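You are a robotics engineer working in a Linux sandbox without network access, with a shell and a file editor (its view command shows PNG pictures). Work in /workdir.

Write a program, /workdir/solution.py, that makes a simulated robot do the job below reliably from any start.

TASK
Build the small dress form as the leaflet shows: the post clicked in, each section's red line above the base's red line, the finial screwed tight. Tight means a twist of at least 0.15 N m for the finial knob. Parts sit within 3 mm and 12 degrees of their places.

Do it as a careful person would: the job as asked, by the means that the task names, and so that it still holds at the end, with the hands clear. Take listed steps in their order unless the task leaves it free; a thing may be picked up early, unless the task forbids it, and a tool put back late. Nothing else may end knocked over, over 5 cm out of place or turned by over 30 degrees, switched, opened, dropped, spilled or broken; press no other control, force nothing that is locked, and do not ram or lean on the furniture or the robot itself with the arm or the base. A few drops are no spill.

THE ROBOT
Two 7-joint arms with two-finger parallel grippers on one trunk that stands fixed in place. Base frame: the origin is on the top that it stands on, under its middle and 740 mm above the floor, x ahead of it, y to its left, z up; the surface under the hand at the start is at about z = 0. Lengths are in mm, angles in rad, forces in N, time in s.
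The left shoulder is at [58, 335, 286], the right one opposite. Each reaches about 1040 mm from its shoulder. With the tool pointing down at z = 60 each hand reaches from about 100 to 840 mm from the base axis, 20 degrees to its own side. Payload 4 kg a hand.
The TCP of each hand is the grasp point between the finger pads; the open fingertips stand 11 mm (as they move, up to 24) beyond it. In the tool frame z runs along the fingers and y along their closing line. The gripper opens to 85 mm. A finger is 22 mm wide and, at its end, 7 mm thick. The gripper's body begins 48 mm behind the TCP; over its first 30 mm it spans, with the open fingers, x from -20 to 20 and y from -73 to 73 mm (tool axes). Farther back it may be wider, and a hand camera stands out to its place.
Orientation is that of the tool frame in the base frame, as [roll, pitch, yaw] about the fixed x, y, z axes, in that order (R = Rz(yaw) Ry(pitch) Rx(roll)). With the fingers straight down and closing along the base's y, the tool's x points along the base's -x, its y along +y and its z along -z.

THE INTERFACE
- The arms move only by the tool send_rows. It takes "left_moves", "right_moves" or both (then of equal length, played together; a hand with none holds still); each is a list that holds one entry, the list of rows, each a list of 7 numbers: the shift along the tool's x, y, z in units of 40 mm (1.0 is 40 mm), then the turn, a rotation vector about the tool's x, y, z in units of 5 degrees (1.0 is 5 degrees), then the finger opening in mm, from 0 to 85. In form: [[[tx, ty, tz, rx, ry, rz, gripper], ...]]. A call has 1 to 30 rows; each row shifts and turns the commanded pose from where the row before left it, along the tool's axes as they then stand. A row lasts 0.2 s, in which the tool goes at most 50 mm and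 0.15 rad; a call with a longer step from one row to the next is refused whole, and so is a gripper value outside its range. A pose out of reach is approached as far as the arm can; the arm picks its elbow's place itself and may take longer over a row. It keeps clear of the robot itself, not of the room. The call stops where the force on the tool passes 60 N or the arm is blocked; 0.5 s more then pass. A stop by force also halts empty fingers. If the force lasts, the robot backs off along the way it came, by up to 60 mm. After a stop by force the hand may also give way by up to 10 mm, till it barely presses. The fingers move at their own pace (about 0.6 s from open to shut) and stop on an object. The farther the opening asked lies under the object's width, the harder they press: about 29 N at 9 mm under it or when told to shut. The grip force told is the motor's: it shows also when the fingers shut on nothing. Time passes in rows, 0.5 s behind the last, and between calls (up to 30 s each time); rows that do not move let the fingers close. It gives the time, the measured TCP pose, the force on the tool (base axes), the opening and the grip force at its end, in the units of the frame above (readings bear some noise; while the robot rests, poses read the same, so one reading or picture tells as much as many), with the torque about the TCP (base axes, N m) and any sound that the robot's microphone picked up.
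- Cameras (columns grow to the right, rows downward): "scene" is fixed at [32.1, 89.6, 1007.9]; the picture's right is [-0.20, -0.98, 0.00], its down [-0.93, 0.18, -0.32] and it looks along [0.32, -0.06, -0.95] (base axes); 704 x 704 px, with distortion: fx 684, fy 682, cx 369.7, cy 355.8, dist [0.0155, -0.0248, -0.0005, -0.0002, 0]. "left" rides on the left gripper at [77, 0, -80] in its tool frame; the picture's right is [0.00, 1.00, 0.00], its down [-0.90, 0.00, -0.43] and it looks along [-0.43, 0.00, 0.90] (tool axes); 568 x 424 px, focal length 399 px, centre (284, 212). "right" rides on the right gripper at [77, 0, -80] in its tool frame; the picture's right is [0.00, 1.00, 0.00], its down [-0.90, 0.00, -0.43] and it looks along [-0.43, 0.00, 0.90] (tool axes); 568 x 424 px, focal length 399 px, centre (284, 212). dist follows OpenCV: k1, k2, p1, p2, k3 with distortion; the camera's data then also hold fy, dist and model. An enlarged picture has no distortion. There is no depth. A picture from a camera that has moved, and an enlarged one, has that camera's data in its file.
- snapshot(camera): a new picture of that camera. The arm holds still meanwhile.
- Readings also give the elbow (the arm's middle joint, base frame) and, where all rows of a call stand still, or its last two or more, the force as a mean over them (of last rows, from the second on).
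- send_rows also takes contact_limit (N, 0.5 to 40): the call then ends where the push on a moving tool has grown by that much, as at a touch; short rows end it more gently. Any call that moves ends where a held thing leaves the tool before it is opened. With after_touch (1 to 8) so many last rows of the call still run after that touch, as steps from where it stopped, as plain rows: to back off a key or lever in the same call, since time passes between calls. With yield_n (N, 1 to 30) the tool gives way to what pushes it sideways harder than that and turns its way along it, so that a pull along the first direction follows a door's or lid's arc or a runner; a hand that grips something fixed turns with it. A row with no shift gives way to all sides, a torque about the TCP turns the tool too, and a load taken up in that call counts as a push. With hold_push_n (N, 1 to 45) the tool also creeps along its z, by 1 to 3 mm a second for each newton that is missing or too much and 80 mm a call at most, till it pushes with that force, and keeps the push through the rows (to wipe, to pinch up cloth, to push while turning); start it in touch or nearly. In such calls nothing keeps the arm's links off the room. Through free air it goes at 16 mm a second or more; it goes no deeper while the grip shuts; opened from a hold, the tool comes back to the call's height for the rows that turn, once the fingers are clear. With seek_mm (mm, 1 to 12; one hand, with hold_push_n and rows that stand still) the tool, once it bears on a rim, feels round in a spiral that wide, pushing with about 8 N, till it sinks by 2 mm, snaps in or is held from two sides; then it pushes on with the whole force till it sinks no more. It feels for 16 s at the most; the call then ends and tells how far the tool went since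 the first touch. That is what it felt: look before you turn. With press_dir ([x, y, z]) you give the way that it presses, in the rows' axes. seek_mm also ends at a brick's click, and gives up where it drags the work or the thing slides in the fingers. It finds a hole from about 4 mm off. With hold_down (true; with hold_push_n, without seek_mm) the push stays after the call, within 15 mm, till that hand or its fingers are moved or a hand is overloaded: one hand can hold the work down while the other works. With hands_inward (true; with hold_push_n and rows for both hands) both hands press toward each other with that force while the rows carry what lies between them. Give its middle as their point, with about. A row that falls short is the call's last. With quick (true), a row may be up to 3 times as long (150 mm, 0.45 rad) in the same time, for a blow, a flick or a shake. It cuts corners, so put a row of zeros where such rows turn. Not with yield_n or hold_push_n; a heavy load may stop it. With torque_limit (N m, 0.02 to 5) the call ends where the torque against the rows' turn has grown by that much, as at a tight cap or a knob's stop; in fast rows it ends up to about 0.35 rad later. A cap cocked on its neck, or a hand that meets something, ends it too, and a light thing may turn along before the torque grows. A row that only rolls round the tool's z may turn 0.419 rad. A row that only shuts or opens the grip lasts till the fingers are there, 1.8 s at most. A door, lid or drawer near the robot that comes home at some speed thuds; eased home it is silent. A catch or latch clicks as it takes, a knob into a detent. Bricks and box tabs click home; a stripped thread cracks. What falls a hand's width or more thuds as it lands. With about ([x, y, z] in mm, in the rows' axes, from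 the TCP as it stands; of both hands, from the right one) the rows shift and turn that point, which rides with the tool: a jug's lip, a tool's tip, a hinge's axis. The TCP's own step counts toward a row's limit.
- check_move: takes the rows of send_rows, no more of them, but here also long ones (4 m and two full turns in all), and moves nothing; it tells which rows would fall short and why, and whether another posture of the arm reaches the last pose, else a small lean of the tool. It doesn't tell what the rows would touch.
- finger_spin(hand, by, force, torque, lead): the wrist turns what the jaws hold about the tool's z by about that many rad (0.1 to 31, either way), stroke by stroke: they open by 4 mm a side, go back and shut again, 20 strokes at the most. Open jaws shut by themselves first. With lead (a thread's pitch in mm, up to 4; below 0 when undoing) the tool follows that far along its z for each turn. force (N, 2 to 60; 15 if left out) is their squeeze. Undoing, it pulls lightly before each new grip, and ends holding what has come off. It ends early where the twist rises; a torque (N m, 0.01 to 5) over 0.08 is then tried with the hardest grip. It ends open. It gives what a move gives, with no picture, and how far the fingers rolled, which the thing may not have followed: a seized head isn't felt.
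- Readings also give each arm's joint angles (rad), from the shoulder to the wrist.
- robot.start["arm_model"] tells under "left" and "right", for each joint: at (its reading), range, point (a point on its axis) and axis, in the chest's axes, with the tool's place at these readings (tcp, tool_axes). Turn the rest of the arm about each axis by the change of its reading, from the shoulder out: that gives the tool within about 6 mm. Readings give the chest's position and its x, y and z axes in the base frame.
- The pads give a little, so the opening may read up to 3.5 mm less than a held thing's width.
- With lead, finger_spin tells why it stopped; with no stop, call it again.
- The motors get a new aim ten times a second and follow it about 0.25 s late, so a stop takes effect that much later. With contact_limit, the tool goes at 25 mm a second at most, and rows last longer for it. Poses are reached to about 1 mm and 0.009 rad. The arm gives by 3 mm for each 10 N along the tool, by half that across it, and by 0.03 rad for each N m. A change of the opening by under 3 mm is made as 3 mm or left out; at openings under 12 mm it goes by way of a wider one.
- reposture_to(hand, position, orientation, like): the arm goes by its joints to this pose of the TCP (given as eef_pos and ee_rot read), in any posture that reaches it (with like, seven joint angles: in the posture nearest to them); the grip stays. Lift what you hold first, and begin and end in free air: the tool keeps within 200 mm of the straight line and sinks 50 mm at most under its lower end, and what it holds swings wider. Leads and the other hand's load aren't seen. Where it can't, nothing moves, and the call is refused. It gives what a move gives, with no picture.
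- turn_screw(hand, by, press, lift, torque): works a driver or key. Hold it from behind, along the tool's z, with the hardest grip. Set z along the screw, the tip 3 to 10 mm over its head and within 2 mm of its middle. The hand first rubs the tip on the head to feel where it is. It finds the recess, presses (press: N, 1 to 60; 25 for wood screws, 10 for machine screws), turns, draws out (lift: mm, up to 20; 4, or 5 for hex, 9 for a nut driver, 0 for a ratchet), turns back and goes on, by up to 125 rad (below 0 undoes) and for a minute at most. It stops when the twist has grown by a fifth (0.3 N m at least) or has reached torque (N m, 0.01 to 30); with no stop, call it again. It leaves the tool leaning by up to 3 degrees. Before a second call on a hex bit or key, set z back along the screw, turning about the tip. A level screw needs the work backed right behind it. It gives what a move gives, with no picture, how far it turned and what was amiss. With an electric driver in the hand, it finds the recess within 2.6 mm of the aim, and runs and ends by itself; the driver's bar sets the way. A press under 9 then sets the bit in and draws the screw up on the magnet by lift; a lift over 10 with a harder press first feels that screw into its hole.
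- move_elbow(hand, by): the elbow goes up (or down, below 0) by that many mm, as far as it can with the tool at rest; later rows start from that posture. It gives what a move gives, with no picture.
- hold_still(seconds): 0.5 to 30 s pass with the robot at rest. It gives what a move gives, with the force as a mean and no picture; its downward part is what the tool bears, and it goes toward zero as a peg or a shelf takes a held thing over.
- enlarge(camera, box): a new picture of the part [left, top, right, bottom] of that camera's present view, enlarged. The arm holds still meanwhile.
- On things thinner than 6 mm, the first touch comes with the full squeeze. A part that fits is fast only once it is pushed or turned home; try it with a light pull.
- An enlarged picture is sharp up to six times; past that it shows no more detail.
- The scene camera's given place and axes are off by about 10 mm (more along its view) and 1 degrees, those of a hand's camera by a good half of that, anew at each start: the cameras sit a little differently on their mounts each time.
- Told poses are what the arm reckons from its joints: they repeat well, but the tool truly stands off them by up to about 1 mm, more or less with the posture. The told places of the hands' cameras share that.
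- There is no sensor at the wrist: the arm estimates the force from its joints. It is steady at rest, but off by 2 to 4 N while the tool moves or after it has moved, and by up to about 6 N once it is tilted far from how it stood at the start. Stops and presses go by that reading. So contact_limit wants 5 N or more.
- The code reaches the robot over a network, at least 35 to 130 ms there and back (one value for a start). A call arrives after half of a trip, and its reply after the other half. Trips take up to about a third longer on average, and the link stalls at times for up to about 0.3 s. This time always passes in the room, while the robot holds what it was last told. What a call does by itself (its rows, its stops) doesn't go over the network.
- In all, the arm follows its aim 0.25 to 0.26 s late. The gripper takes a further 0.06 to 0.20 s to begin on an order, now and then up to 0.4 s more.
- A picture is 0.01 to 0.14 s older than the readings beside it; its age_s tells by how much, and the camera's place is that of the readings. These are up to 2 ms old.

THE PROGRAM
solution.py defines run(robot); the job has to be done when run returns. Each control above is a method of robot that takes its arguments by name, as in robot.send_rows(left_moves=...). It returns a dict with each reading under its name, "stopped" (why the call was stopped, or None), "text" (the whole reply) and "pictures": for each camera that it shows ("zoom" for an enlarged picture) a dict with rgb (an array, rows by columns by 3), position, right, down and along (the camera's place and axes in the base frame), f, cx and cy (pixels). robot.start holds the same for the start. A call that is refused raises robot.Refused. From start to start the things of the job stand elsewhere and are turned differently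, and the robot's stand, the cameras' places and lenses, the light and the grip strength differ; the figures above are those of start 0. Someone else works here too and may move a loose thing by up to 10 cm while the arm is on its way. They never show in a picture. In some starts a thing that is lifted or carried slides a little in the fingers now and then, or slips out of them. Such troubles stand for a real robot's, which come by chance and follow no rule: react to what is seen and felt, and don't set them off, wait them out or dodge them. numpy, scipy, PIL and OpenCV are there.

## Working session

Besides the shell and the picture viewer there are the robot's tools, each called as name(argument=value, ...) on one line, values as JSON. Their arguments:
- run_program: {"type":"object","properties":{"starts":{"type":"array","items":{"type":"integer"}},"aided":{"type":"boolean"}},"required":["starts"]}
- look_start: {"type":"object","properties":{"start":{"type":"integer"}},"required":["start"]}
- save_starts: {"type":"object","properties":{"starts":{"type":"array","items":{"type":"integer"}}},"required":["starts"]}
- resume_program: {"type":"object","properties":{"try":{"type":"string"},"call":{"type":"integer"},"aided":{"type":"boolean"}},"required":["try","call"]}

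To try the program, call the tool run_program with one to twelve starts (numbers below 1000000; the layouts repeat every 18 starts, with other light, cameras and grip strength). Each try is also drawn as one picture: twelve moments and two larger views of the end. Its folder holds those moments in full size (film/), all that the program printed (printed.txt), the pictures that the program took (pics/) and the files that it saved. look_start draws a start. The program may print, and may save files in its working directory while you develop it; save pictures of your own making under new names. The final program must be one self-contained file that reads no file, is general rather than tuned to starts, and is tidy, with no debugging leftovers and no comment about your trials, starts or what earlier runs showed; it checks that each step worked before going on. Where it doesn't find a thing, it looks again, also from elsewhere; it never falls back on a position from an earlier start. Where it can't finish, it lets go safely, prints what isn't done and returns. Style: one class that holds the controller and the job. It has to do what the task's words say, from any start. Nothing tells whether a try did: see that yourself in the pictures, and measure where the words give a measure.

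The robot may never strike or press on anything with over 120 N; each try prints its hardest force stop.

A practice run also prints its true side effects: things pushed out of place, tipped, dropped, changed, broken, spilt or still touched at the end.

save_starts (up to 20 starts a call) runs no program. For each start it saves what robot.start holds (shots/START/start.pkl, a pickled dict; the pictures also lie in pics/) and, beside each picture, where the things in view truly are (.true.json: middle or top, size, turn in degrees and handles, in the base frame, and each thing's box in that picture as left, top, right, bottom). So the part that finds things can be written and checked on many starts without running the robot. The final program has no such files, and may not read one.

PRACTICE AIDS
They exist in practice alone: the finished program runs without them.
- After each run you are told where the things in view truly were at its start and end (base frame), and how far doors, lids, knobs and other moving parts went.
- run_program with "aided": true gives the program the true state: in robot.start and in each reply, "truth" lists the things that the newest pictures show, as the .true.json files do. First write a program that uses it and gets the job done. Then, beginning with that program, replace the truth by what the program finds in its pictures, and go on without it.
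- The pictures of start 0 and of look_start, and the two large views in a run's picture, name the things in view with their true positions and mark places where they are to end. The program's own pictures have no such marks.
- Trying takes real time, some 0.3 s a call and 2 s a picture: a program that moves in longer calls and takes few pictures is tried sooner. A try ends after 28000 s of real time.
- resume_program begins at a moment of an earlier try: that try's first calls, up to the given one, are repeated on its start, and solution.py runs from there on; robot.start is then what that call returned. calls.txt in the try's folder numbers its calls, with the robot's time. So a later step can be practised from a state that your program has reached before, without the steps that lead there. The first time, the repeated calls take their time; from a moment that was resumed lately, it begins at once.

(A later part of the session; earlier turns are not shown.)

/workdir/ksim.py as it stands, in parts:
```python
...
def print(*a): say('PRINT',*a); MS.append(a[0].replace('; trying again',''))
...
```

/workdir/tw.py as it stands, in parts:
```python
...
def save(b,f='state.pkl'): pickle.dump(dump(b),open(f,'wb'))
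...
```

resume_program(try="059_start129", call=707, aided=true)

```text
start 129: the program ran to its end; ended at 2385 s after 255 calls; force stops 0; side effects: none; picture: runs/063_start129/film.png
truly, at the start (base frame, mm): dress form base middle [221.0, -95.0, 14.0], turned 166.0 degrees; hip section middle [214.0, 281.0, 32.0], turned -2.0 degrees; waist section middle [316.0, 118.0, 32.0], turned -99.0 degrees; bust section middle [201.0, 90.0, 30.0], turned -25.0 degrees; shoulder section middle [351.0, 247.0, 33.0], turned 17.0 degrees; neck disc middle [212.0, -306.0, 14.0], turned 145.0 degrees; form post middle [275.0, -344.0, 27.0], turned 1.0 degrees; finial knob middle [171.0, -444.0, 22.0], turned 145.0 degrees; dress form leaflet middle [484.0, -108.0, 133.0], turned -88.0 degrees; torso parts board middle [252.0, 160.0, 5.0], turned -90.0 degrees; post parts board middle [230.0, -345.0, 14.0], turned -89.0 degrees; blue sample shorts middle [249.0, 443.0, 31.0], its own corners (two of the hem, then the upper outer ends) [[208.0, 403.0, 1.0], [335.0, 431.0, 2.0], [300.0, 480.0, 2.0], [164.0, 490.0, 1.0]], the middle of its top edge [253.0, 551.0, 4.0], 23% lying open
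truly, at the end (base frame, mm): dress form base middle [221.0, -95.0, 14.0], turned 166.0 degrees; hip section middle [220.0, -96.0, 77.0], turned 164.0 degrees; waist section middle [221.0, -96.0, 122.0], turned 164.0 degrees; bust section middle [222.0, -93.0, 165.0], turned 164.0 degrees; shoulder section middle [221.0, -94.0, 210.0], turned 165.0 degrees; neck disc middle [221.0, -94.0, 239.0], turned -135.0 degrees; finial knob middle [221.0, -95.0, 261.0], turned -68.0 degrees; blue sample shorts middle [249.0, 443.0, 31.0], its own corners (two of the hem, then the upper outer ends) [[208.0, 403.0, 1.0], [335.0, 431.0, 2.0], [300.0, 480.0, 2.0], [164.0, 490.0, 1.0]], the middle of its top edge [253.0, 551.0, 4.0], 23% lying open; post parts board middle [231.0, -345.0, 14.0], turned -89.0 degrees
```

```bash
cd /workdir; grep -v "^    fit" runs/063_start129/trace.txt | cut -c1-190 | sed -n 20,110p
```

```text
    steer False [ 590.   -550.53   24.19] [0.  0.  6.1] [-0.5, -1.2, 0.6]
    release [ 590.   -550.53   30.28] [-0.5, -1.2, 0.6]
    way right 12 0 5 0.2
[57 t1698] install finial
[57 t1698] recover finial
[64 t1711] locate finial
   -> locate False
[66 t1718] search ['finial'] [ 350. -380.  100.]
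[66 t1718] survey [ 350. -380.] 0 ['finial']
    rec finial 3 0.62 [ 587.6 -563.3   16. ] tilt 142.0 yaw -5.1
   -> survey ['finial']
   -> search True
  plan right y0 L110 [-16.  -0.  -4.] w 21.8 40 [ 396.  -434.4   13.5] tilt 82.0 yaw 90.0
[81 t1752] take right finial . . 60
    jaws 0 20.8 27.0
[98 t1804] bring . 60
    carry len 212 chord 206 z [99. 86.] max 99 joints 4.8
   -> bring .
[105 t1818] set_down .
    steer True [ 396.   -451.23   16.09] [0. 0. 0.] [-0.9, 0.3, -0.6]
     ! 107 1824.2 send_rows ['stopped in row 10 (right hand): contact']
     ! 109 1827.1 send_rows ['stopped in row 7 (right hand): contact']
    steer False [ 396.   -451.23    6.09] [ 0.  -0.   5.5] [-0.6, 0.7, 1.1]
    release [ 396.   -451.23   11.61] [-0.6, 0.7, 1.1]
[111 t1830] search ['finial'] [ 396. -451.   11.]
[111 t1830] survey [ 396. -420.] 0 ['finial']
    rec finial 3 0.82 [ 404.1 -433.7   13.9] tilt 93.4 yaw 179.8
   -> survey ['finial']
   -> search True
  plan right y0 L-125 [14. -0. 15.] w 26.7 45 [ 220.  -386.4   22.5] tilt 82.0 yaw -90.0
[126 t1867] take right finial . . 60
    jaws 0 26.7 26.7
[142 t1913] bring . 60
    carry len 194 chord 189 z [88. 96.] max 96 joints 1.3
   -> bring .
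[145 t1917] set_down .
    steer True [ 220.   -403.23   25.09] [ 0.  0. -0.] [-0.1, 0.7, -1.7]
     ! 147 1921.9 send_rows ['stopped in row 7 (right hand): contact']
     ! 149 1924.9 send_rows ['stopped in row 6 (right hand): contact']
    steer False [ 220.   -403.23   15.09] [0.  0.  5.4] [-1.5, -0.5, 0.0]
    release [ 220.   -403.23   20.47] [-1.5, -0.5, 0.0]
[151 t1928] search ['finial'] [ 220. -403.   20.]
[151 t1928] survey [ 260. -403.] 0 ['finial']
    rec finial 3 0.8 [ 216.5 -388.8   22.8] tilt 78.9 yaw -177.3
   -> survey ['finial']
   -> search True
  plan left y0 L-45 [13.  0. 30.] w 26.7 45 [ 364. -404.   17.] tilt 0.0 yaw 135.0
[164 t1953] take left finial . . 60
    jaws 0 26.7 26.8
[181 t2003] bring . 60
    carry len 157 chord 139 z [99. 90.] max 101 joints 3.3
   -> bring .
[188 t2015] set_down .
    steer True [ 364. -404.    5.] [ 0.  0. -0.] [1.1, -1.3, -1.0]
     ! 190 2021.7 send_rows ['stopped in row 12 (left hand): contact']
     ! 192 2025.4 send_rows ['stopped in row 10 (left hand): contact']
    steer False [ 364. -404.   -5.] [-0.   0.   5.2] [1.1, -0.9, 1.1]
    release [ 364.  -404.     0.2] [1.1, -0.9, 1.1]
  plan right y0 L0 [ 0.  0. 28.] w 26.7 45 None
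[198 t2040] take right finial . . 30.19999999999999
    jaws 0 26.4 27.1
[213 t2080] bring . 30.19999999999999 .
    carry len 447 chord 402 z [ 87. 302.] max 302 joints 8.2
   -> bring .
[226 t2103] line_up
    steer True [221.18 -95.19 274.  ] [0. 0. 0.] [-0.1, -0.5, 0.5]
    steer True [221.18 -95.19 257.  ] [0. 0. 0.] [-1.3, 0.5, 1.0]
   -> line_up True
[237 t2137] screw
     ! 238 2140.6 send_rows ['stopped in row 13 (right hand): contact']
     ! 240 2144.1 send_rows ['stopped in row 9 (right hand): contact']
    steer False [221.18 -95.19 245.8 ] [0. 0. 5.] [-1.1, 0.7, 1.3]
[240 t2144] spin right 25 0.21
     ! 241 2207.1 finger_spin ['fingers rolled: 15.882', 'strokes: 6']
   -> spin False
[241 t2207] spin right 25 0.21
     ! 242 2266.4 finger_spin ['fingers rolled: 12.566', 'strokes: 5']
   -> spin False
[242 t2266] spin right 25 0.21
     ! 243 2329.9 finger_spin ['fingers rolled: 9.774', 'strokes: 6', 'stopped: the twist at the wrist rose to the torque asked for']
   -> spin True
[243 t2330] spin right 3 0.3
     ! 244 2357.4 finger_spin ['fingers rolled: 2.443', 'strokes: 4', 'stopped: the twist at the wrist rose to the torque asked for']
   -> spin True
   -> screw True
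    release [219.69 -95.21 246.69] [-1.8, -0.1, 1.9]
[246 t2360] locate finial
   -> locate True
TRUE finial [([221.0, -95.0, 261.0], -68.0, 0)] want [221.2 -95.2 260.8] tilt 0.0 yaw 166.5
DONE ['post', 'hip', 'waist', 'bust', 'shoulder', 'disc', 'finial'] [616.54 758.54]
END calls 255 t 2384.8 cpu 153 ['post', 'hip', 'waist', 'bust', 'shoulder', 'disc', 'finial'] {'stand': 85.3, 'arm': 49.1, 'joint': 12.4, 'room': 29.3}
```

```bash
cd /workdir && sh fin.sh && mkdir -p bak63 && cp a_geo.py b_vis.py c_arm.py d_look.py e_job.py z_run.py solution.py bak63/ && sh mk.sh e8.py au.py && cat a.sh
```

```text
unused method __init__
unused run
1734 lines; widths Counter({110: 138, 100: 107, 120: 10})
# audit summary of a batch: sh a.sh 059
for d in runs/$1_start*; do echo "== $d $(tail -1 $d/trace.txt | cut -c1-110) $(tail -1 $d/trace.txt | grep -c finial)"; grep "PRINT\|heard: pop\|out of reach\|passed its limit\|Error\|crack\|leant\|blocked\|refused\|NOREACH" $d/trace.txt | grep -v "is built" | cut -c1-175 | head -10; grep BASE $d/trace.txt | tail -n +2; done
```

run_program(starts=[162,163,165,167,168,169,170,171,172,175,176,177], aided=true)

```text
start 162: the program ran to its end; ended at 1455 s after 593 calls; force stops 0; side effects: none; picture: runs/064_start162/film.png
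truly, at the start (base frame, mm): dress form base middle [397.0, 10.0, 14.0], turned 89.0 degrees; hip section middle [248.0, 357.0, 31.0], turned 27.0 degrees; waist section middle [417.0, 219.0, 32.0], turned -106.0 degrees; bust section middle [292.0, 233.0, 30.0], turned 61.0 degrees; shoulder section middle [490.0, 341.0, 30.0], turned 113.0 degrees; neck disc middle [276.0, -205.0, 14.0], turned 70.0 degrees; form post middle [407.0, -278.0, 27.0], turned -1.0 degrees; finial knob middle [332.0, -269.0, 22.0], turned 151.0 degrees; dress form leaflet middle [608.0, -21.0, 133.0], turned -87.0 degrees; torso parts board middle [363.0, 288.0, 5.0], turned -91.0 degrees; post parts board middle [362.0, -277.0, 14.0], turned -91.0 degrees; blue sample shorts middle [350.0, 543.0, 31.0], its own corners (two of the hem, then the upper outer ends) [[308.0, 503.0, 1.0], [435.0, 531.0, 2.0], [400.0, 580.0, 2.0], [264.0, 590.0, 1.0]], the middle of its top edge [353.0, 651.0, 4.0], 23% lying open
truly, at the end (base frame, mm): dress form base middle [397.0, 10.0, 14.0], turned 89.0 degrees; hip section middle [396.0, 10.0, 77.0], turned 87.0 degrees; waist section middle [398.0, 10.0, 122.0], turned 87.0 degrees; bust section middle [400.0, 10.0, 165.0], turned 88.0 degrees; shoulder section middle [398.0, 10.0, 210.0], turned 88.0 degrees; neck disc middle [398.0, 10.0, 239.0], turned 68.0 degrees; finial knob middle [397.0, 10.0, 261.0], turned 105.0 degrees; blue sample shorts middle [350.0, 543.0, 31.0], its own corners (two of the hem, then the upper outer ends) [[308.0, 503.0, 1.0], [435.0, 531.0, 2.0], [400.0, 580.0, 2.0], [264.0, 590.0, 1.0]], the middle of its top edge [353.0, 651.0, 4.0], 23% lying open

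start 163: the program ran to its end; ended at 1556 s after 636 calls; force stops 0; side effects: none; picture: runs/064_start163/film.png
truly, at the start (base frame, mm): dress form base middle [320.0, -50.0, 14.0], turned -94.0 degrees; hip section middle [194.0, 261.0, 32.0], turned 128.0 degrees; waist section middle [453.0, 209.0, 23.0], turned -98.0 degrees; bust section middle [191.0, 141.0, 30.0], turned -112.0 degrees; shoulder section middle [393.0, 322.0, 30.0], turned 122.0 degrees; neck disc middle [304.0, -376.0, 14.0], turned -88.0 degrees; form post middle [360.0, -335.0, 27.0], turned 0.0 degrees; finial knob middle [240.0, -379.0, 22.0], turned 68.0 degrees; dress form leaflet middle [542.0, -107.0, 133.0], turned -91.0 degrees; torso parts board middle [276.0, 195.0, 5.0], turned -85.0 degrees; post parts board middle [315.0, -335.0, 14.0], turned -90.0 degrees; blue sample shorts middle [300.0, 493.0, 31.0], its own corners (two of the hem, then the upper outer ends) [[258.0, 453.0, 1.0], [385.0, 481.0, 2.0], [350.0, 530.0, 2.0], [214.0, 540.0, 1.0]], the middle of its top edge [303.0, 601.0, 4.0], 23% lying open
truly, at the end (base frame, mm): dress form base middle [321.0, -50.0, 14.0], turned -94.0 degrees; hip section middle [322.0, -50.0, 77.0], turned -96.0 degrees; waist section middle [320.0, -51.0, 122.0], turned -97.0 degrees; bust section middle [318.0, -50.0, 165.0], turned -97.0 degrees; shoulder section middle [320.0, -50.0, 210.0], turned -97.0 degrees; neck disc middle [320.0, -50.0, 239.0], turned -121.0 degrees; finial knob middle [321.0, -50.0, 261.0], turned -135.0 degrees; blue sample shorts middle [300.0, 493.0, 31.0], its own corners (two of the hem, then the upper outer ends) [[258.0, 453.0, 1.0], [385.0, 481.0, 2.0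], [350.0, 530.0, 2.0], [214.0, 540.0, 1.0]], the middle of its top edge [303.0, 601.0, 4.0], 23% lying open

start 165: the program ran to its end; ended at 1940 s after 820 calls; force stops 0; side effects: none; picture: runs/064_start165/film.png
truly, at the start (base frame, mm): dress form base middle [221.0, -95.0, 14.0], turned 166.0 degrees; hip section middle [214.0, 280.0, 32.0], turned -2.0 degrees; waist section middle [316.0, 118.0, 32.0], turned -99.0 degrees; bust section middle [201.0, 90.0, 30.0], turned -25.0 degrees; shoulder section middle [351.0, 247.0, 33.0], turned 17.0 degrees; neck disc middle [211.0, -306.0, 14.0], turned 145.0 degrees; form post middle [275.0, -344.0, 27.0], turned 1.0 degrees; dress form leaflet middle [484.0, -108.0, 133.0], turned -88.0 degrees; torso parts board middle [252.0, 160.0, 5.0], turned -90.0 degrees; post parts board middle [230.0, -345.0, 14.0], turned -89.0 degrees; blue sample shorts middle [250.0, 443.0, 31.0], its own corners (two of the hem, then the upper outer ends) [[208.0, 403.0, 1.0], [335.0, 431.0, 2.0], [300.0, 480.0, 2.0], [164.0, 490.0, 1.0]], the middle of its top edge [253.0, 551.0, 4.0], 23% lying open
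truly, at the end (base frame, mm): dress form base middle [222.0, -94.0, 14.0], turned 166.0 degrees; hip section middle [222.0, -96.0, 77.0], turned 162.0 degrees; waist section middle [222.0, -95.0, 122.0], turned 163.0 degrees; bust section middle [223.0, -93.0, 165.0], turned 163.0 degrees; shoulder section middle [222.0, -94.0, 210.0], turned 165.0 degrees; neck disc middle [222.0, -95.0, 239.0], turned 136.0 degrees; form post middle [222.0, -94.0, 132.0], turned -17.0 degrees; finial knob middle [222.0, -94.0, 261.0], turned 135.0 degrees; blue sample shorts middle [250.0, 443.0, 31.0], its own corners (two of the hem, then the upper outer ends) [[208.0, 403.0, 1.0], [335.0, 431.0, 2.0], [300.0, 480.0, 2.0], [164.0, 490.0, 1.0]], the middle of its top edge [253.0, 551.0, 4.0], 23% lying open; post parts board middle [230.0, -345.0, 14.0], turned -89.0 degrees

start 167: the program ran to its end; ended at 1714 s after 711 calls; force stops 0; side effects: none; picture: runs/064_start167/film.png
truly, at the start (base frame, mm): dress form base middle [198.0, -42.0, 14.0], turned -164.0 degrees; hip section middle [228.0, 337.0, 32.0], turned 61.0 degrees; waist section middle [289.0, 147.0, 32.0], turned -50.0 degrees; bust section middle [182.0, 150.0, 30.0], turned 75.0 degrees; shoulder section middle [376.0, 286.0, 31.0], turned -153.0 degrees; neck disc middle [170.0, -382.0, 11.0], turned 93.0 degrees; form post middle [328.0, -333.0, 27.0], turned -6.0 degrees; finial knob middle [198.0, -320.0, 22.0], turned 26.0 degrees; dress form leaflet middle [518.0, -34.0, 133.0], turned -90.0 degrees; torso parts board middle [252.0, 210.0, 5.0], turned -90.0 degrees; post parts board middle [283.0, -329.0, 14.0], turned -96.0 degrees
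truly, at the end (base frame, mm): dress form base middle [198.0, -42.0, 14.0], turned -164.0 degrees; hip section middle [199.0, -43.0, 77.0], turned -166.0 degrees; waist section middle [198.0, -42.0, 122.0], turned -167.0 degrees; bust section middle [197.0, -40.0, 165.0], turned -165.0 degrees; shoulder section middle [198.0, -42.0, 210.0], turned -168.0 degrees; neck disc middle [197.0, -42.0, 239.0], turned 135.0 degrees; finial knob middle [198.0, -42.0, 261.0], turned -9.0 degrees; blue sample shorts middle [250.0, 493.0, 31.0], its own corners (two of the hem, then the upper outer ends) [[208.0, 453.0, 1.0], [335.0, 481.0, 2.0], [300.0, 530.0, 2.0], [164.0, 540.0, 1.0]], the middle of its top edge [253.0, 601.0, 4.0], 23% lying open

start 168: the program ran to its end; ended at 1417 s after 602 calls; force stops 0; side effects: none; picture: runs/064_start168/film.png
truly, at the start (base frame, mm): dress form base middle [370.0, 59.0, 14.0], turned -98.0 degrees; hip section middle [304.0, 314.0, 32.0], turned -101.0 degrees; waist section middle [402.0, 251.0, 32.0], turned 24.0 degrees; bust section middle [210.0, 267.0, 26.0], turned -114.0 degrees; shoulder section middle [462.0, 372.0, 31.0], turned 4.0 degrees; neck disc middle [452.0, -65.0, 12.0], turned -66.0 degrees; form post middle [411.0, -199.0, 27.0], turned 9.0 degrees; finial knob middle [289.0, -325.0, 22.0], turned 85.0 degrees; torso parts board middle [340.0, 298.0, 5.0], turned -90.0 degrees; post parts board middle [366.0, -206.0, 14.0], turned -81.0 degrees; dress form leaflet middle [609.0, 70.0, 133.0], turned -87.0 degrees; blue sample shorts middle [349.0, 593.0, 31.0], its own corners (two of the hem, then the upper outer ends) [[308.0, 553.0, 1.0], [435.0, 581.0, 2.0],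 [399.0, 630.0, 2.0], [264.0, 640.0, 1.0]], the middle of its top edge [353.0, 701.0, 4.0], 23% lying open
truly, at the end (base frame, mm): dress form base middle [370.0, 59.0, 14.0], turned -99.0 degrees; hip section middle [371.0, 60.0, 77.0], turned -100.0 degrees; waist section middle [369.0, 60.0, 122.0], turned -100.0 degrees; bust section middle [367.0, 60.0, 165.0], turned -100.0 degrees; shoulder section middle [369.0, 60.0, 210.0], turned -101.0 degrees; neck disc middle [370.0, 60.0, 239.0], turned -13.0 degrees; form post middle [370.0, 59.0, 132.0], turned 79.0 degrees; finial knob middle [370.0, 59.0, 261.0], turned 165.0 degrees; blue sample shorts middle [349.0, 593.0, 31.0], its own corners (two of the hem, then the upper outer ends) [[308.0, 553.0, 1.0], [435.0, 581.0, 2.0], [399.0, 630.0, 2.0], [264.0, 640.0, 1.0]], the middle of its top edge [353.0, 701.0, 4.0], 23% lying open

start 169: the program ran to its end; ended at 1719 s after 730 calls; force stops 0; side effects: none; picture: runs/064_start169/film.png
truly, at the start (base frame, mm): dress form base middle [319.0, 8.0, 14.0], turned -97.0 degrees; hip section middle [333.0, 249.0, 32.0], turned 84.0 degrees; waist section middle [426.0, 203.0, 29.0], turned 98.0 degrees; bust section middle [166.0, 201.0, 26.0], turned -19.0 degrees; shoulder section middle [340.0, 358.0, 33.0], turned 97.0 degrees; neck disc middle [299.0, -209.0, 14.0], turned -74.0 degrees; form post middle [347.0, -240.0, 27.0], turned 0.0 degrees; torso parts board middle [302.0, 260.0, 5.0], turned -90.0 degrees; dress form leaflet middle [562.0, 10.0, 133.0], turned -90.0 degrees; post parts board middle [302.0, -240.0, 14.0], turned -90.0 degrees; blue sample shorts middle [299.0, 543.0, 31.0], its own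 corners (two of the hem, then the upper outer ends) [[258.0, 503.0, 1.0], [385.0, 531.0, 2.0], [349.0, 580.0, 2.0], [214.0, 590.0, 1.0]], the middle of its top edge [303.0, 651.0, 4.0], 23% lying open
truly, at the end (base frame, mm): dress form base middle [319.0, 8.0, 14.0], turned -97.0 degrees; hip section middle [320.0, 8.0, 77.0], turned -99.0 degrees; waist section middle [319.0, 8.0, 122.0], turned -100.0 degrees; bust section middle [316.0, 8.0, 165.0], turned -98.0 degrees; shoulder section middle [318.0, 8.0, 210.0], turned -100.0 degrees; neck disc middle [318.0, 8.0, 239.0], turned -5.0 degrees; form post middle [319.0, 8.0, 132.0], turned -100.0 degrees; finial knob middle [319.0, 8.0, 261.0], turned -159.0 degrees; blue sample shorts middle [299.0, 543.0, 31.0], its own corners (two of the hem, then the upper outer ends) [[258.0, 503.0, 1.0], [385.0, 531.0, 2.0], [349.0, 580.0, 2.0], [214.0, 590.0, 1.0]], the middle of its top edge [303.0, 651.0, 4.0], 23% lying open

start 170: the program ran to its end; ended at 1510 s after 643 calls; force stops 0; side effects: none; picture: runs/064_start170/film.png
truly, at the start (base frame, mm): dress form base middle [215.0, 55.0, 14.0], turned 165.0 degrees; hip section middle [187.0, 439.0, 32.0], turned -38.0 degrees; waist section middle [332.0, 260.0, 32.0], turned 20.0 degrees; bust section middle [200.0, 261.0, 30.0], turned -29.0 degrees; shoulder section middle [410.0, 388.0, 24.0], turned 141.0 degrees; neck disc middle [218.0, -160.0, 14.0], turned -104.0 degrees; form post middle [297.0, -190.0, 27.0], turned 0.0 degrees; finial knob middle [158.0, -173.0, 22.0], turned -118.0 degrees; dress form leaflet middle [514.0, 76.0, 133.0], turned -89.0 degrees; post parts board middle [252.0, -190.0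, 14.0], turned -90.0 degrees; torso parts board middle [256.0, 329.0, 5.0], turned -94.0 degrees; blue sample shorts middle [250.0, 593.0, 31.0], its own corners (two of the hem, then the upper outer ends) [[208.0, 553.0, 1.0], [335.0, 581.0, 2.0], [300.0, 630.0, 2.0], [164.0, 640.0, 1.0]], the middle of its top edge [253.0, 701.0, 4.0], 23% lying open
truly, at the end (base frame, mm): dress form base middle [215.0, 55.0, 14.0], turned 165.0 degrees; hip section middle [215.0, 54.0, 77.0], turned 163.0 degrees; waist section middle [214.0, 55.0, 122.0], turned 163.0 degrees; bust section middle [216.0, 57.0, 165.0], turned 164.0 degrees; shoulder section middle [215.0, 55.0, 210.0], turned 164.0 degrees; neck disc middle [215.0, 54.0, 239.0], turned -122.0 degrees; form post middle [215.0, 55.0, 132.0], turned -17.0 degrees; finial knob middle [215.0, 55.0, 261.0], turned -54.0 degrees; blue sample shorts middle [250.0, 593.0, 31.0], its own corners (two of the hem, then the upper outer ends) [[208.0, 553.0, 1.0], [335.0, 581.0, 2.0], [300.0, 630.0, 2.0], [164.0, 640.0, 1.0]], the middle of its top edge [253.0, 701.0, 4.0], 23% lying open; torso parts board middle [256.0, 329.0, 5.0], turned -94.0 degrees

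start 171: the program ran to its end; ended at 1351 s after 540 calls; force stops 0; side effects: none; picture: runs/064_start171/film.png
truly, at the start (base frame, mm): dress form base middle [317.0, -36.0, 14.0], turned 66.0 degrees; hip section middle [298.0, 323.0, 32.0], turned 49.0 degrees; waist section middle [455.0, 166.0, 32.0], turned -75.0 degrees; bust section middle [259.0, 199.0, 29.0], turned 172.0 degrees; shoulder section middle [516.0, 298.0, 29.0], turned 83.0 degrees; neck disc middle [284.0, -214.0, 14.0], turned -64.0 degrees; form post middle [425.0, -297.0, 27.0], turned 1.0 degrees; finial knob middle [349.0, -391.0, 22.0], turned 94.0 degrees; dress form leaflet middle [612.0, -40.0, 133.0], turned -90.0 degrees; torso parts board middle [379.0, 218.0, 5.0], turned -94.0 degrees; post parts board middle [380.0, -298.0, 14.0], turned -89.0 degrees; blue sample shorts middle [349.0, 493.0, 31.0], its own corners (two of the hem, then the upper outer ends) [[308.0, 453.0, 1.0], [435.0, 481.0, 2.0], [399.0, 530.0, 2.0], [264.0, 540.0, 1.0]], the middle of its top edge [353.0, 601.0, 4.0], 23% lying open
truly, at the end (base frame, mm): dress form base middle [317.0, -36.0, 14.0], turned 66.0 degrees; hip section middle [316.0, -35.0, 77.0], turned 65.0 degrees; waist section middle [317.0, -35.0, 122.0], turned 65.0 degrees; bust section middle [320.0, -37.0, 165.0], turned 66.0 degrees; shoulder section middle [318.0, -36.0, 210.0], turned 64.0 degrees; neck disc middle [317.0, -37.0, 239.0], turned -45.0 degrees; finial knob middle [317.0, -36.0, 261.0], turned 15.0 degrees; blue sample shorts middle [349.0, 493.0, 31.0], its own corners (two of the hem, then the upper outer ends) [[308.0, 453.0, 1.0], [435.0, 481.0, 2.0], [399.0, 530.0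, 2.0], [264.0, 540.0, 1.0]], the middle of its top edge [353.0, 601.0, 4.0], 23% lying open

start 172: the program ran to its end; ended at 1480 s after 605 calls; force stops 0; side effects: none; picture: runs/064_start172/film.png
truly, at the start (base frame, mm): dress form base middle [405.0, -90.0, 14.0], turned -94.0 degrees; hip section middle [237.0, 234.0, 32.0], turned 40.0 degrees; waist section middle [403.0, 173.0, 32.0], turned 5.0 degrees; bust section middle [252.0, 144.0, 30.0], turned -171.0 degrees; shoulder section middle [441.0, 278.0, 33.0], turned -178.0 degrees; form post middle [385.0, -370.0, 27.0], turned -3.0 degrees; finial knob middle [566.0, -430.0, 14.0], turned -13.0 degrees; dress form leaflet middle [607.0, -59.0, 133.0], turned -89.0 degrees; torso parts board middle [346.0, 191.0, 5.0], turned -84.0 degrees; post parts board middle [340.0, -368.0, 14.0], turned -93.0 degrees; blue sample shorts middle [349.0, 443.0, 31.0], its own corners (two of the hem, then the upper outer ends) [[308.0, 403.0, 1.0], [435.0, 431.0, 2.0], [400.0, 480.0, 2.0], [264.0, 490.0, 1.0]], the middle of its top edge [353.0, 551.0, 4.0], 23% lying open
truly, at the end (base frame, mm): dress form base middle [405.0, -90.0, 14.0], turned -94.0 degrees; hip section middle [407.0, -90.0, 77.0], turned -96.0 degrees; waist section middle [406.0, -91.0, 122.0], turned -97.0 degrees; bust section middle [403.0, -90.0, 165.0], turned -96.0 degrees; shoulder section middle [405.0, -90.0, 210.0], turned -97.0 degrees; neck disc middle [406.0, -90.0, 239.0], turned -3.0 degrees; form post middle [405.0, -90.0, 132.0], turned 84.0 degrees; finial knob middle [405.0, -90.0, 261.0], turned 24.0 degrees; blue sample shorts middle [349.0, 443.0, 31.0], its own corners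 (two of the hem, then the upper outer ends) [[308.0, 403.0, 1.0], [435.0, 431.0, 2.0], [400.0, 480.0, 2.0], [264.0, 490.0, 1.0]], the middle of its top edge [353.0, 551.0, 4.0], 23% lying open; post parts board middle [340.0, -368.0, 14.0], turned -93.0 degrees

start 175: the program ran to its end; ended at 1533 s after 655 calls; force stops 0; side effects: none; picture: runs/064_start175/film.png
truly, at the start (base frame, mm): dress form base middle [255.0, 12.0, 14.0], turned -104.0 degrees; hip section middle [256.0, 220.0, 32.0], turned 70.0 degrees; waist section middle [351.0, 213.0, 32.0], turned 172.0 degrees; bust section middle [124.0, 204.0, 27.0], turned 66.0 degrees; shoulder section middle [338.0, 383.0, 33.0], turned -143.0 degrees; neck disc middle [163.0, -277.0, 14.0], turned -153.0 degrees; form post middle [293.0, -249.0, 27.0], turned -3.0 degrees; finial knob middle [342.0, -205.0, 22.0], turned -68.0 degrees; dress form leaflet middle [504.0, -69.0, 133.0], turned -89.0 degrees; torso parts board middle [252.0, 260.0, 5.0], turned -90.0 degrees; blue sample shorts middle [249.0, 543.0, 31.0], its own corners (two of the hem, then the upper outer ends) [[208.0, 503.0, 1.0], [335.0, 531.0, 2.0], [299.0, 580.0, 2.0], [164.0, 590.0, 1.0]], the middle of its top edge [253.0, 651.0, 4.0], 23% lying open; post parts board middle [248.0, -246.0, 14.0], turned -93.0 degrees
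truly, at the end (base frame, mm): dress form base middle [255.0, 12.0, 14.0], turned -104.0 degrees; hip section middle [256.0, 11.0, 77.0], turned -106.0 degrees; waist section middle [255.0, 11.0, 122.0], turned -105.0 degrees; bust section middle [252.0, 13.0, 165.0], turned -105.0 degrees; shoulder section middle [255.0, 12.0, 210.0], turned -106.0 degrees; neck disc middle [255.0, 11.0, 239.0], turned -164.0 degrees; finial knob middle [255.0, 12.0, 261.0], turned -64.0 degrees; blue sample shorts middle [249.0, 543.0, 31.0], its own corners (two of the hem, then the upper outer ends) [[208.0, 503.0, 1.0], [335.0, 531.0, 2.0], [299.0, 580.0, 2.0], [164.0, 590.0, 1.0]], the middle of its top edge [253.0, 651.0, 4.0], 23% lying open

start 176: the program ran to its end; ended at 2009 s after 889 calls; force stops 0; side effects: none; picture: runs/064_start176/film.png
truly, at the start (base frame, mm): dress form base middle [353.0, -133.0, 14.0], turned -17.0 degrees; hip section middle [427.0, 158.0, 32.0], turned 17.0 degrees; waist section middle [269.0, 115.0, 32.0], turned -170.0 degrees; bust section middle [319.0, 210.0, 30.0], turned 166.0 degrees; shoulder section middle [459.0, 252.0, 32.0], turned -173.0 degrees; neck disc middle [248.0, -347.0, 14.0], turned 108.0 degrees; form post middle [390.0, -387.0, 27.0], turned 3.0 degrees; finial knob middle [259.0, -474.0, 22.0], turned 165.0 degrees; dress form leaflet middle [605.0, -136.0, 133.0], turned -90.0 degrees; torso parts board middle [340.0, 128.0, 5.0], turned -92.0 degrees; post parts board middle [345.0, -389.0, 14.0], turned -87.0 degrees; blue sample shorts middle [349.0, 393.0, 31.0], its own corners (two of the hem, then the upper outer ends) [[308.0, 353.0, 1.0], [435.0, 381.0, 2.0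], [400.0, 430.0, 2.0], [264.0, 440.0, 1.0]], the middle of its top edge [353.0, 501.0, 4.0], 23% lying open
truly, at the end (base frame, mm): dress form base middle [353.0, -133.0, 14.0], turned -17.0 degrees; hip section middle [353.0, -132.0, 77.0], turned -17.0 degrees; waist section middle [353.0, -133.0, 122.0], turned -17.0 degrees; bust section middle [353.0, -136.0, 165.0], turned -17.0 degrees; shoulder section middle [354.0, -134.0, 210.0], turned -18.0 degrees; neck disc middle [354.0, -134.0, 239.0], turned 172.0 degrees; form post middle [353.0, -133.0, 132.0], turned -16.0 degrees; finial knob middle [94.0, -378.0, 13.0], turned 123.0 degrees; blue sample shorts middle [349.0, 393.0, 31.0], its own corners (two of the hem, then the upper outer ends) [[308.0, 353.0, 1.0], [435.0, 381.0, 2.0], [400.0, 430.0, 2.0], [264.0, 440.0, 1.0]], the middle of its top edge [353.0, 501.0, 4.0], 23% lying open; post parts board middle [346.0, -389.0, 14.0], turned -87.0 degrees

start 177: the program ran to its end; ended at 1396 s after 584 calls; force stops 0; side effects: none; picture: runs/064_start177/film.png
truly, at the start (base frame, mm): dress form base middle [342.0, -41.0, 14.0], turned -89.0 degrees; hip section middle [175.0, 272.0, 29.0], turned 133.0 degrees; waist section middle [400.0, 167.0, 32.0], turned 79.0 degrees; bust section middle [168.0, 161.0, 26.0], turned -17.0 degrees; shoulder section middle [374.0, 314.0, 33.0], turned 140.0 degrees; neck disc middle [206.0, -159.0, 14.0], turned 171.0 degrees; form post middle [320.0, -301.0, 27.0], turned -5.0 degrees; finial knob middle [200.0, -361.0, 22.0], turned -37.0 degrees; dress form leaflet middle [558.0, -51.0, 133.0], turned -93.0 degrees; torso parts board middle [301.0, 222.0,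 5.0], turned -90.0 degrees; post parts board middle [275.0, -296.0, 14.0], turned -95.0 degrees; blue sample shorts middle [300.0, 493.0, 31.0], its own corners (two of the hem, then the upper outer ends) [[258.0, 453.0, 1.0], [385.0, 481.0, 2.0], [350.0, 530.0, 2.0], [214.0, 540.0, 1.0]], the middle of its top edge [303.0, 601.0, 4.0], 23% lying open
truly, at the end (base frame, mm): dress form base middle [342.0, -41.0, 14.0], turned -89.0 degrees; hip section middle [343.0, -42.0, 77.0], turned -91.0 degrees; waist section middle [342.0, -41.0, 122.0], turned -92.0 degrees; bust section middle [339.0, -42.0, 165.0], turned -92.0 degrees; shoulder section middle [341.0, -42.0, 210.0], turned -92.0 degrees; neck disc middle [341.0, -41.0, 239.0], turned -73.0 degrees; finial knob middle [342.0, -41.0, 261.0], turned -35.0 degrees; blue sample shorts middle [300.0, 493.0, 31.0], its own corners (two of the hem, then the upper outer ends) [[258.0, 453.0, 1.0], [385.0, 481.0, 2.0], [350.0, 530.0, 2.0], [214.0, 540.0, 1.0]], the middle of its top edge [303.0, 601.0, 4.0], 23% lying open
```

```bash
cd /workdir; sh a.sh 064 | cut -c1-200; grep -l "leant\|hardest" runs/064_*/trace.txt
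```

```text
== runs/064_start162 END audit {'stand': 51.3, 'arm': 69.0, 'joint': 0.0, 'room': 30.6} END calls 593 t 1454.8 cpu 184 ['post', 'hi 1
== runs/064_start163 END audit {'stand': 19.4, 'arm': 44.0, 'joint': -0.6, 'room': 24.1} END calls 636 t 1555.9 cpu 216 ['post', 'h 1
PRINT shoulder: it is no longer where it was; trying again
== runs/064_start165 END audit {'stand': 26.9, 'arm': 36.4, 'joint': 6.9, 'room': 10.2} END calls 820 t 1939.7 cpu 269 ['post', 'hi 1
PRINT waist: it slipped out of the fingers; trying again
     ! refused reposture_to it found no way there; nothing moved
PRINT shoulder: it slipped out of the fingers; trying again
== runs/064_start167 END audit {'stand': 22.1, 'arm': 4.5, 'joint': -0.6, 'room': 27.0} END calls 711 t 1714.1 cpu 246 ['post', 'hi 1
     ! 168 351.2 send_rows ["right hand out of reach, approached as far as the arm can: row 3 (row 3: the arm would meet the robot's body; short by 4.0 mm and 0.0 rad)"]
     ! refused reposture_to it found no way there; nothing moved
PRINT shoulder: it is no longer where it was; trying again
     ! refused reposture_to it found no way there; nothing moved
     ! refused reposture_to it found no way there; nothing moved
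     ! refused reposture_to it found no way there; nothing moved
== runs/064_start168 END audit {'stand': 41.8, 'arm': 21.0, 'joint': -1.1, 'room': 17.9} END calls 602 t 1416.6 cpu 185 ['post', 'h 1
== runs/064_start169 END audit {'stand': 48.8, 'arm': 43.5, 'joint': -0.4, 'room': 25.7} END calls 730 t 1718.5 cpu 217 ['post', 'h 1
PRINT shoulder: it slipped out of the fingers; trying again
== runs/064_start170 END audit {'stand': 29.5, 'arm': 19.7, 'joint': 8.0, 'room': 17.9} END calls 643 t 1510.2 cpu 206 ['post', 'hi 1
     ! 146 283.3 send_rows ['the left wrist leant on something, up to 10 N', 'heard: snap']
     ! 147 284.9 send_rows ['the left wrist leant on something, up to 4 N']
     ! 148 286.6 send_rows ['the left wrist leant on something, up to 4 N']
     ! refused reposture_to it found no way there; nothing moved
     ! refused reposture_to it found no way there; nothing moved
== runs/064_start171 END audit {'stand': 52.7, 'arm': 83.6, 'joint': 12.2, 'room': 24.5} END calls 540 t 1350.8 cpu 182 ['post', 'h 1
== runs/064_start172 END audit {'stand': 50.8, 'arm': 50.4, 'joint': 8.2, 'room': 26.1} END calls 605 t 1480.1 cpu 199 ['post', 'hi 1
== runs/064_start175 END audit {'stand': 16.6, 'arm': 66.6, 'joint': -0.4, 'room': 25.8} END calls 655 t 1532.8 cpu 194 ['post', 'h 1
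     ! refused reposture_to it found no way there; nothing moved
     ! refused reposture_to it found no way there; nothing moved
     ! refused reposture_to it found no way there; nothing moved
     ! refused reposture_to it found no way there; nothing moved
== runs/064_start176 END audit {'stand': 74.6, 'arm': 29.3, 'joint': 11.7, 'room': 39.3} END calls 889 t 2008.9 cpu 509 ['post', 'h 0
PRINT bust: it slipped out of the fingers; trying again
PRINT shoulder: it is no longer where it was; trying again
PRINT disc: it slipped out of the fingers; trying again
PRINT finial: it slipped out of the fingers; trying again
PRINT finial: no hand can grip it where it lies; trying again
PRINT finial: no hand can grip it where it lies; trying again
PRINT finial: no hand can grip it where it lies; trying again
PRINT finial: no hand can grip it where it lies; trying again
PRINT finial: no hand can grip it where it lies; trying again
PRINT finial: no hand can grip it where it lies; trying again
== runs/064_start177 END audit {'stand': 42.6, 'arm': 34.3, 'joint': -1.1, 'room': 25.1} END calls 584 t 1395.8 cpu 187 ['post', 'h 1
runs/064_start170/trace.txt
```

```bash
cd /workdir && grep -n -A45 "install finial" runs/064_start176/trace.txt | cut -c1-180 | head -80; echo; grep -n -B22 -A8 "leant on something, up to 10" runs/064_start170/trace.txt | cut -c1-200; ls runs/064_start176/pics | sort -n | tail -32 | tr '\n' ' '
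```

```text
261:[627 t1284] install finial
262-  plan right y0 L-125 [14. -0. 15.] w 26.7 45 [ 284.8 -434.6   22.5] tilt 82.0 yaw -120.0
263-[629 t1289] take right finial . . 60
264-    fit 71 approach finial 2 0.89 [-0.5  -0.54  1.26  0.02  0.1   0.  ] [ 258.6 -476.2   22.3] tilt 94.6 yaw 111.7
265-    fit 72 approach finial 4 0.85 [ 0.44 -0.07 -0.66 -0.06 -0.05  0.  ] [ 259.3 -476.5   22.9] tilt 94.7 yaw 112.0
266-    jaws 0 26.8 29.3
267-    fit 73 check_hold finial 1 0.86 [-0.25 -0.5   0.05 -0.28  2.44  0.  ] [ 259.5 -477.3   82.7] tilt 92.4 yaw 95.6
268-[644 t1326] bring . 60
269-    carry len 67 chord 42 z [97. 96.] max 101 joints 2.5
270-   -> bring .
271-    fit 74 check_hold finial 1 0.87 [-0.25 -0.51 -0.03 -0.32  2.39 -0.  ] [ 284.4 -434.5   81.9] tilt 79.7 yaw -120.3
272-[649 t1334] set_down .
273-    steer True [ 276.39 -449.19   25.09] [ 0.  0. -0.] [2.1, 0.6, 1.6]
274-     ! 651 1339.6 send_rows ['stopped in row 10 (right hand): contact']
275-     ! 653 1342.9 send_rows ['stopped in row 9 (right hand): contact']
276-    steer False [ 276.39 -449.19   15.09] [0.  0.  3.8] [2.7, 1.3, 2.8]
277-    release [ 276.39 -449.19   18.87] [2.7, 1.3, 2.8]
278-[655 t1346] search ['finial'] [ 276. -449.   20.]
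279-[655 t1346] survey [ 276. -420.] 0 ['finial']
280-    rec finial 3 0.87 [ 283.3 -435.3   22.6] tilt 79.2 yaw 151.7
281-   -> survey ['finial']
282-   -> search True
283-  plan right y0 L45 [-13.   0.  30.] w 26.7 45 [ 204. -308.   17.] tilt 0.0 yaw 150.0
284-[668 t1367] take right finial . . 60
285-    fit 75 approach finial 2 0.77 [ 0.61  0.65 -2.74  0.42 -7.19  0.02] [ 281.5 -437.3   21.9] tilt 72.1 yaw 57.6
286-    fit 76 approach finial 4 0.74 [ 0.15  0.02 -0.4  -0.23  0.43 -0.  ] [ 283.  -435.8   22.7] tilt 72.8 yaw 57.5
287-    jaws 0 26.8 29.0
288-    fit 77 check_hold finial 1 0.95 [-0.41 -0.46  0.42 -0.78  2.93  0.  ] [ 282.9 -435.8   83.5] tilt 75.6 yaw 56.5
289-[685 t1407] bring . 60
290-    carry len 141 chord 138 z [99. 90.] max 99 joints 4.5
291-PRINT finial: it slipped out of the fingers; trying again
292-[688 t1412] recover finial
293-    fit 78 recover base 2 0.76 [-0.46  0.04  1.1   0.   -0.01 -0.05] [ 354.  -133.7   15.1] tilt 0.0 yaw -16.7
294-[696 t1431] locate finial
295-   -> locate False
296-[699 t1441] search ['finial'] [ 244. -388.   64.]
297-[699 t1441] survey [ 260. -388.] 0 ['finial']
298-    rec finial 3 0.56 [  94.  -378.3   12.6] tilt 93.0 yaw 126.5
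299-   -> survey ['finial']
300-   -> search True
301-  no plan
302-  no plan
303-[713 t1462] shove finial
304-    jaws 0 0.0 22.3
305-PRINT finial: no hand can grip it where it lies; trying again
306-[714 t1493] recover finial

23-[85 t154] install post
24-  plan left y90 L85 [ -0. -13.  81.] w 13.6 32 None
25-[87 t166] take left post . . 38.0
26-    fit 0 approach post 2 0.79 [ 1.59 -1.51  1.23  0.47  0.25  0.34] [ 296.9 -190.2   27.9] tilt 89.8 yaw 179.7
27-    fit 1 approach post 4 0.78 [-0.01  0.06 -0.36  0.07  0.04  0.38] [ 296.9 -189.6   27.8] tilt 89.4 yaw 179.6
28-    jaws 0 14.0 36.2
29-    fit 2 check_hold post 1 0.00 [ 0.  0.  0.  0. -0. -0.] [ 296.2 -189.3   88.3] tilt 89.4 yaw 179.7
30-[103 t190] bring . 38.0 [0. 6.]
31-    carry len 367 chord 231 z [101. 129.] max 149 joints 12.1
32-    way left 4 2 5 0.9
33-   -> bring .
34-[122 t223] line_up
35-    fit 3 line_up base 2 0.83 [-0.91 -0.76  0.92 -0.01  0.01  0.04] [216.4  55.9  14.9] tilt 0.0 yaw 165.2
36-    fit 5 hold_in post 2 0.70 [-1.62  5.25  0.67 -6.33 -0.87 -0.6 ] [215.3  48.3 170.6] tilt 6.4 yaw 164.7
37-    steer True [216.4   55.89  48.  ] [0. 0. 0.] [-1.4, -0.1, -0.9]
38-    fit 7 line_up base 2 0.83 [ 0.2   0.22  0.91 -0.01  0.01  0.07] [216.1  55.7  14.9] tilt 0.0 yaw 165.3
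39-    fit 9 hold_in post 2 0.76 [ 1.19  1.67  0.3  -1.08  1.15  1.72] [214.5  54.4 170.3] tilt 1.6 yaw 167.0
40-    steer True [216.15  55.74  48.  ] [ 0. -0.  0.] [-1.7, 0.0, -0.1]
41-    steer True [216.15  55.74  31.  ] [0. 0. 0.] [-1.2, 0.5, -0.8]
42-   -> line_up True
43-[144 t280] click_post
44-    steer True [216.15  55.74  16.  ] [0. 0. 0.] [0.7, -1.9, -1.1]
45:     ! 146 283.3 send_rows ['the left wrist leant on something, up to 10 N', 'heard: snap']
46-    press (30,) {} [215.12  53.24  10.89] 0.9 [1.4, 1.8, 19.5]
47-   -> click_post True
48-    release [215.12  53.24  10.89] [1.4, 1.8, 19.5]
49-     ! 147 284.9 send_rows ['the left wrist leant on something, up to 4 N']
50-     ! 148 286.6 send_rows ['the left wrist leant on something, up to 4 N']
51-[148 t287] locate post
52-    fit 11 locate post 2 0.79 [ 0.48  0.26  0.42 -0.36 -0.1  -2.15] [215.6  55.5 132.4] tilt 0.4 yaw 163.2
53-   -> locate True
909_right.json 909_right.png 910_zoom.json 910_zoom.png 912_right.json 912_right.png 913_zoom.json 913_zoom.png 916_right.json 916_right.png 917_zoom.json 917_zoom.png 925_zoom.json 925_zoom.png 929_zoom.json 929_zoom.png 936_right.json 936_right.png 940_right.json 940_right.png 943_right.json 943_right.png 944_zoom.json 944_zoom.png 947_right.json 947_right.png 948_zoom.json 948_zoom.png 951_right.json 951_right.png 952_zoom.json 952_zoom.png 
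```

```bash
cd /workdir && python3 - <<'E'
from PIL import Image
import numpy as np
d='runs/064_start176/pics/'
ims=[np.array(Image.open(d+n+'.png').convert('RGB').resize((568,424))) for n in ('943_right','947_right','951_right','944_zoom','948_zoom','952_zoom')]
Image.fromarray(np.vstack([np.hstack(ims[:3]),np.hstack(ims[3:])])).save('v/x.png')
E
ls runs/064_start170/pics | sort -n | awk -F_ '$1>115 && $1<160' | grep png | tr '\n' ' '; sed -n 138,150p runs/064_start170/calls.txt; ls runs/064_start170/film
```

```text
116_zoom.png 120_zoom.png 122_zoom.png 126_zoom.png 152_zoom.png 156_zoom.png 138 269.0 s reposture_to
139 269.1 s enlarge
140 272.6 s reposture_to
141 274.6 s reposture_to
142 276.7 s reposture_to
143 277.7 s send_rows
144 279.6 s send_rows
145 282.1 s send_rows
146 283.3 s send_rows
147 284.9 s send_rows
148 286.6 s send_rows
149 290.3 s reposture_to
150 293.8 s reposture_to
00_0s.png
01_39s.png
02_93s.png
03_154s.png
04_245s.png
05_345s.png
06_529s.png
07_734s.png
08_907s.png
09_1061s.png
10_1344s.png
11_1510s.png
```

View /workdir/v/x.png

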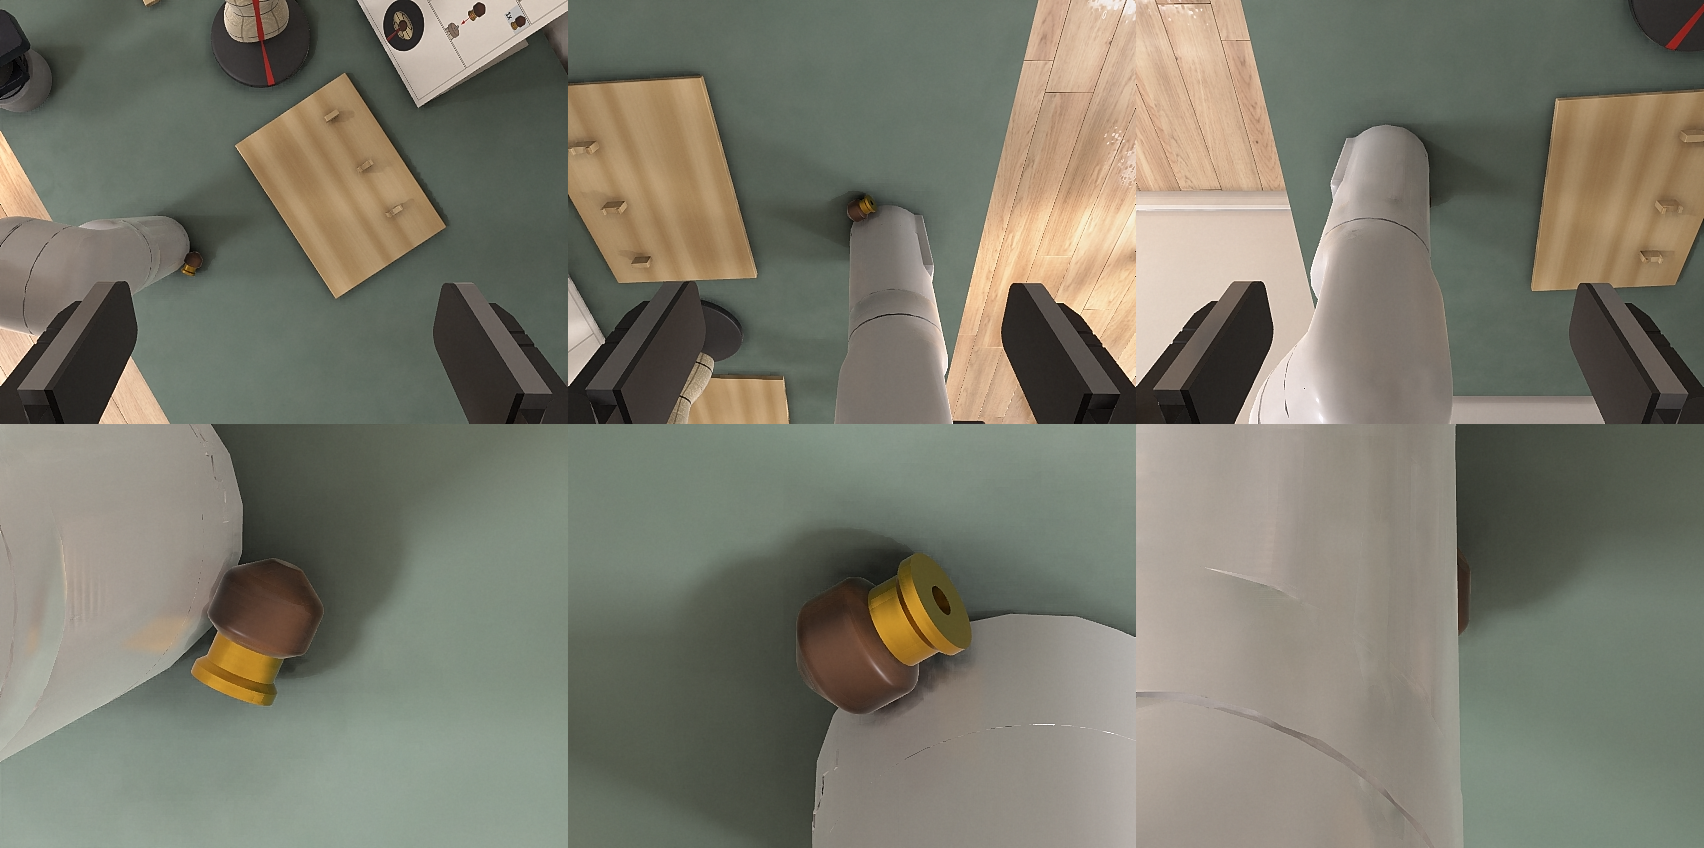

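```bash
cd /workdir && python3 - <<'E'
from PIL import Image
import numpy as np
d='runs/064_start170/'
ims=[Image.open(d+n+'.png').convert('RGB') for n in ('film/03_154s','film/04_245s')]
print([i.size for i in ims])
Image.fromarray(np.hstack([np.array(i) for i in ims])).save('v/x.png')
E
cat runs/064_start170/pics/126_zoom.json | head -40; grep -h "NEAR" runs/064_start170/trace.txt | head; grep -h "  plan" runs/0{55,59,64}_*/trace.txt | grep " w 13.6\| w 7.7" | awk '{print $2,$4,$(NF-4),$NF}' | sed 's/ [0-9.]*\]$/ via/' | sort | uniq -c; grep -l "leant" runs/*/trace.txt
```

```text
[(640, 400), (640, 400)]
{"position": [292.0, -231.1, 175.2], "right": [-0.999, 0.0058, -0.0453], "down": [-0.0175, 0.8674, 0.4973], "along": [0.0422, 0.4976, -0.8664], "f": 398.9, "cx": 284.0, "cy": 212.0, "age_s": 0.024}      1 left L-45 96.] None
      1 left L-75 20.3] 150.0
      3 left L85 81.] None
      1 right L-35 171.] None
      1 right L-35 91.] None
      3 right L-45 169.] None
     19 right L-45 89.] None
      1 right L-45 96.] None
      3 right L-55 87.] None
runs/033_start8/trace.txt
runs/054_start87/trace.txt
runs/055_start62/trace.txt
runs/057_start62/trace.txt
runs/058_start62/trace.txt
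runs/064_start170/trace.txt
```

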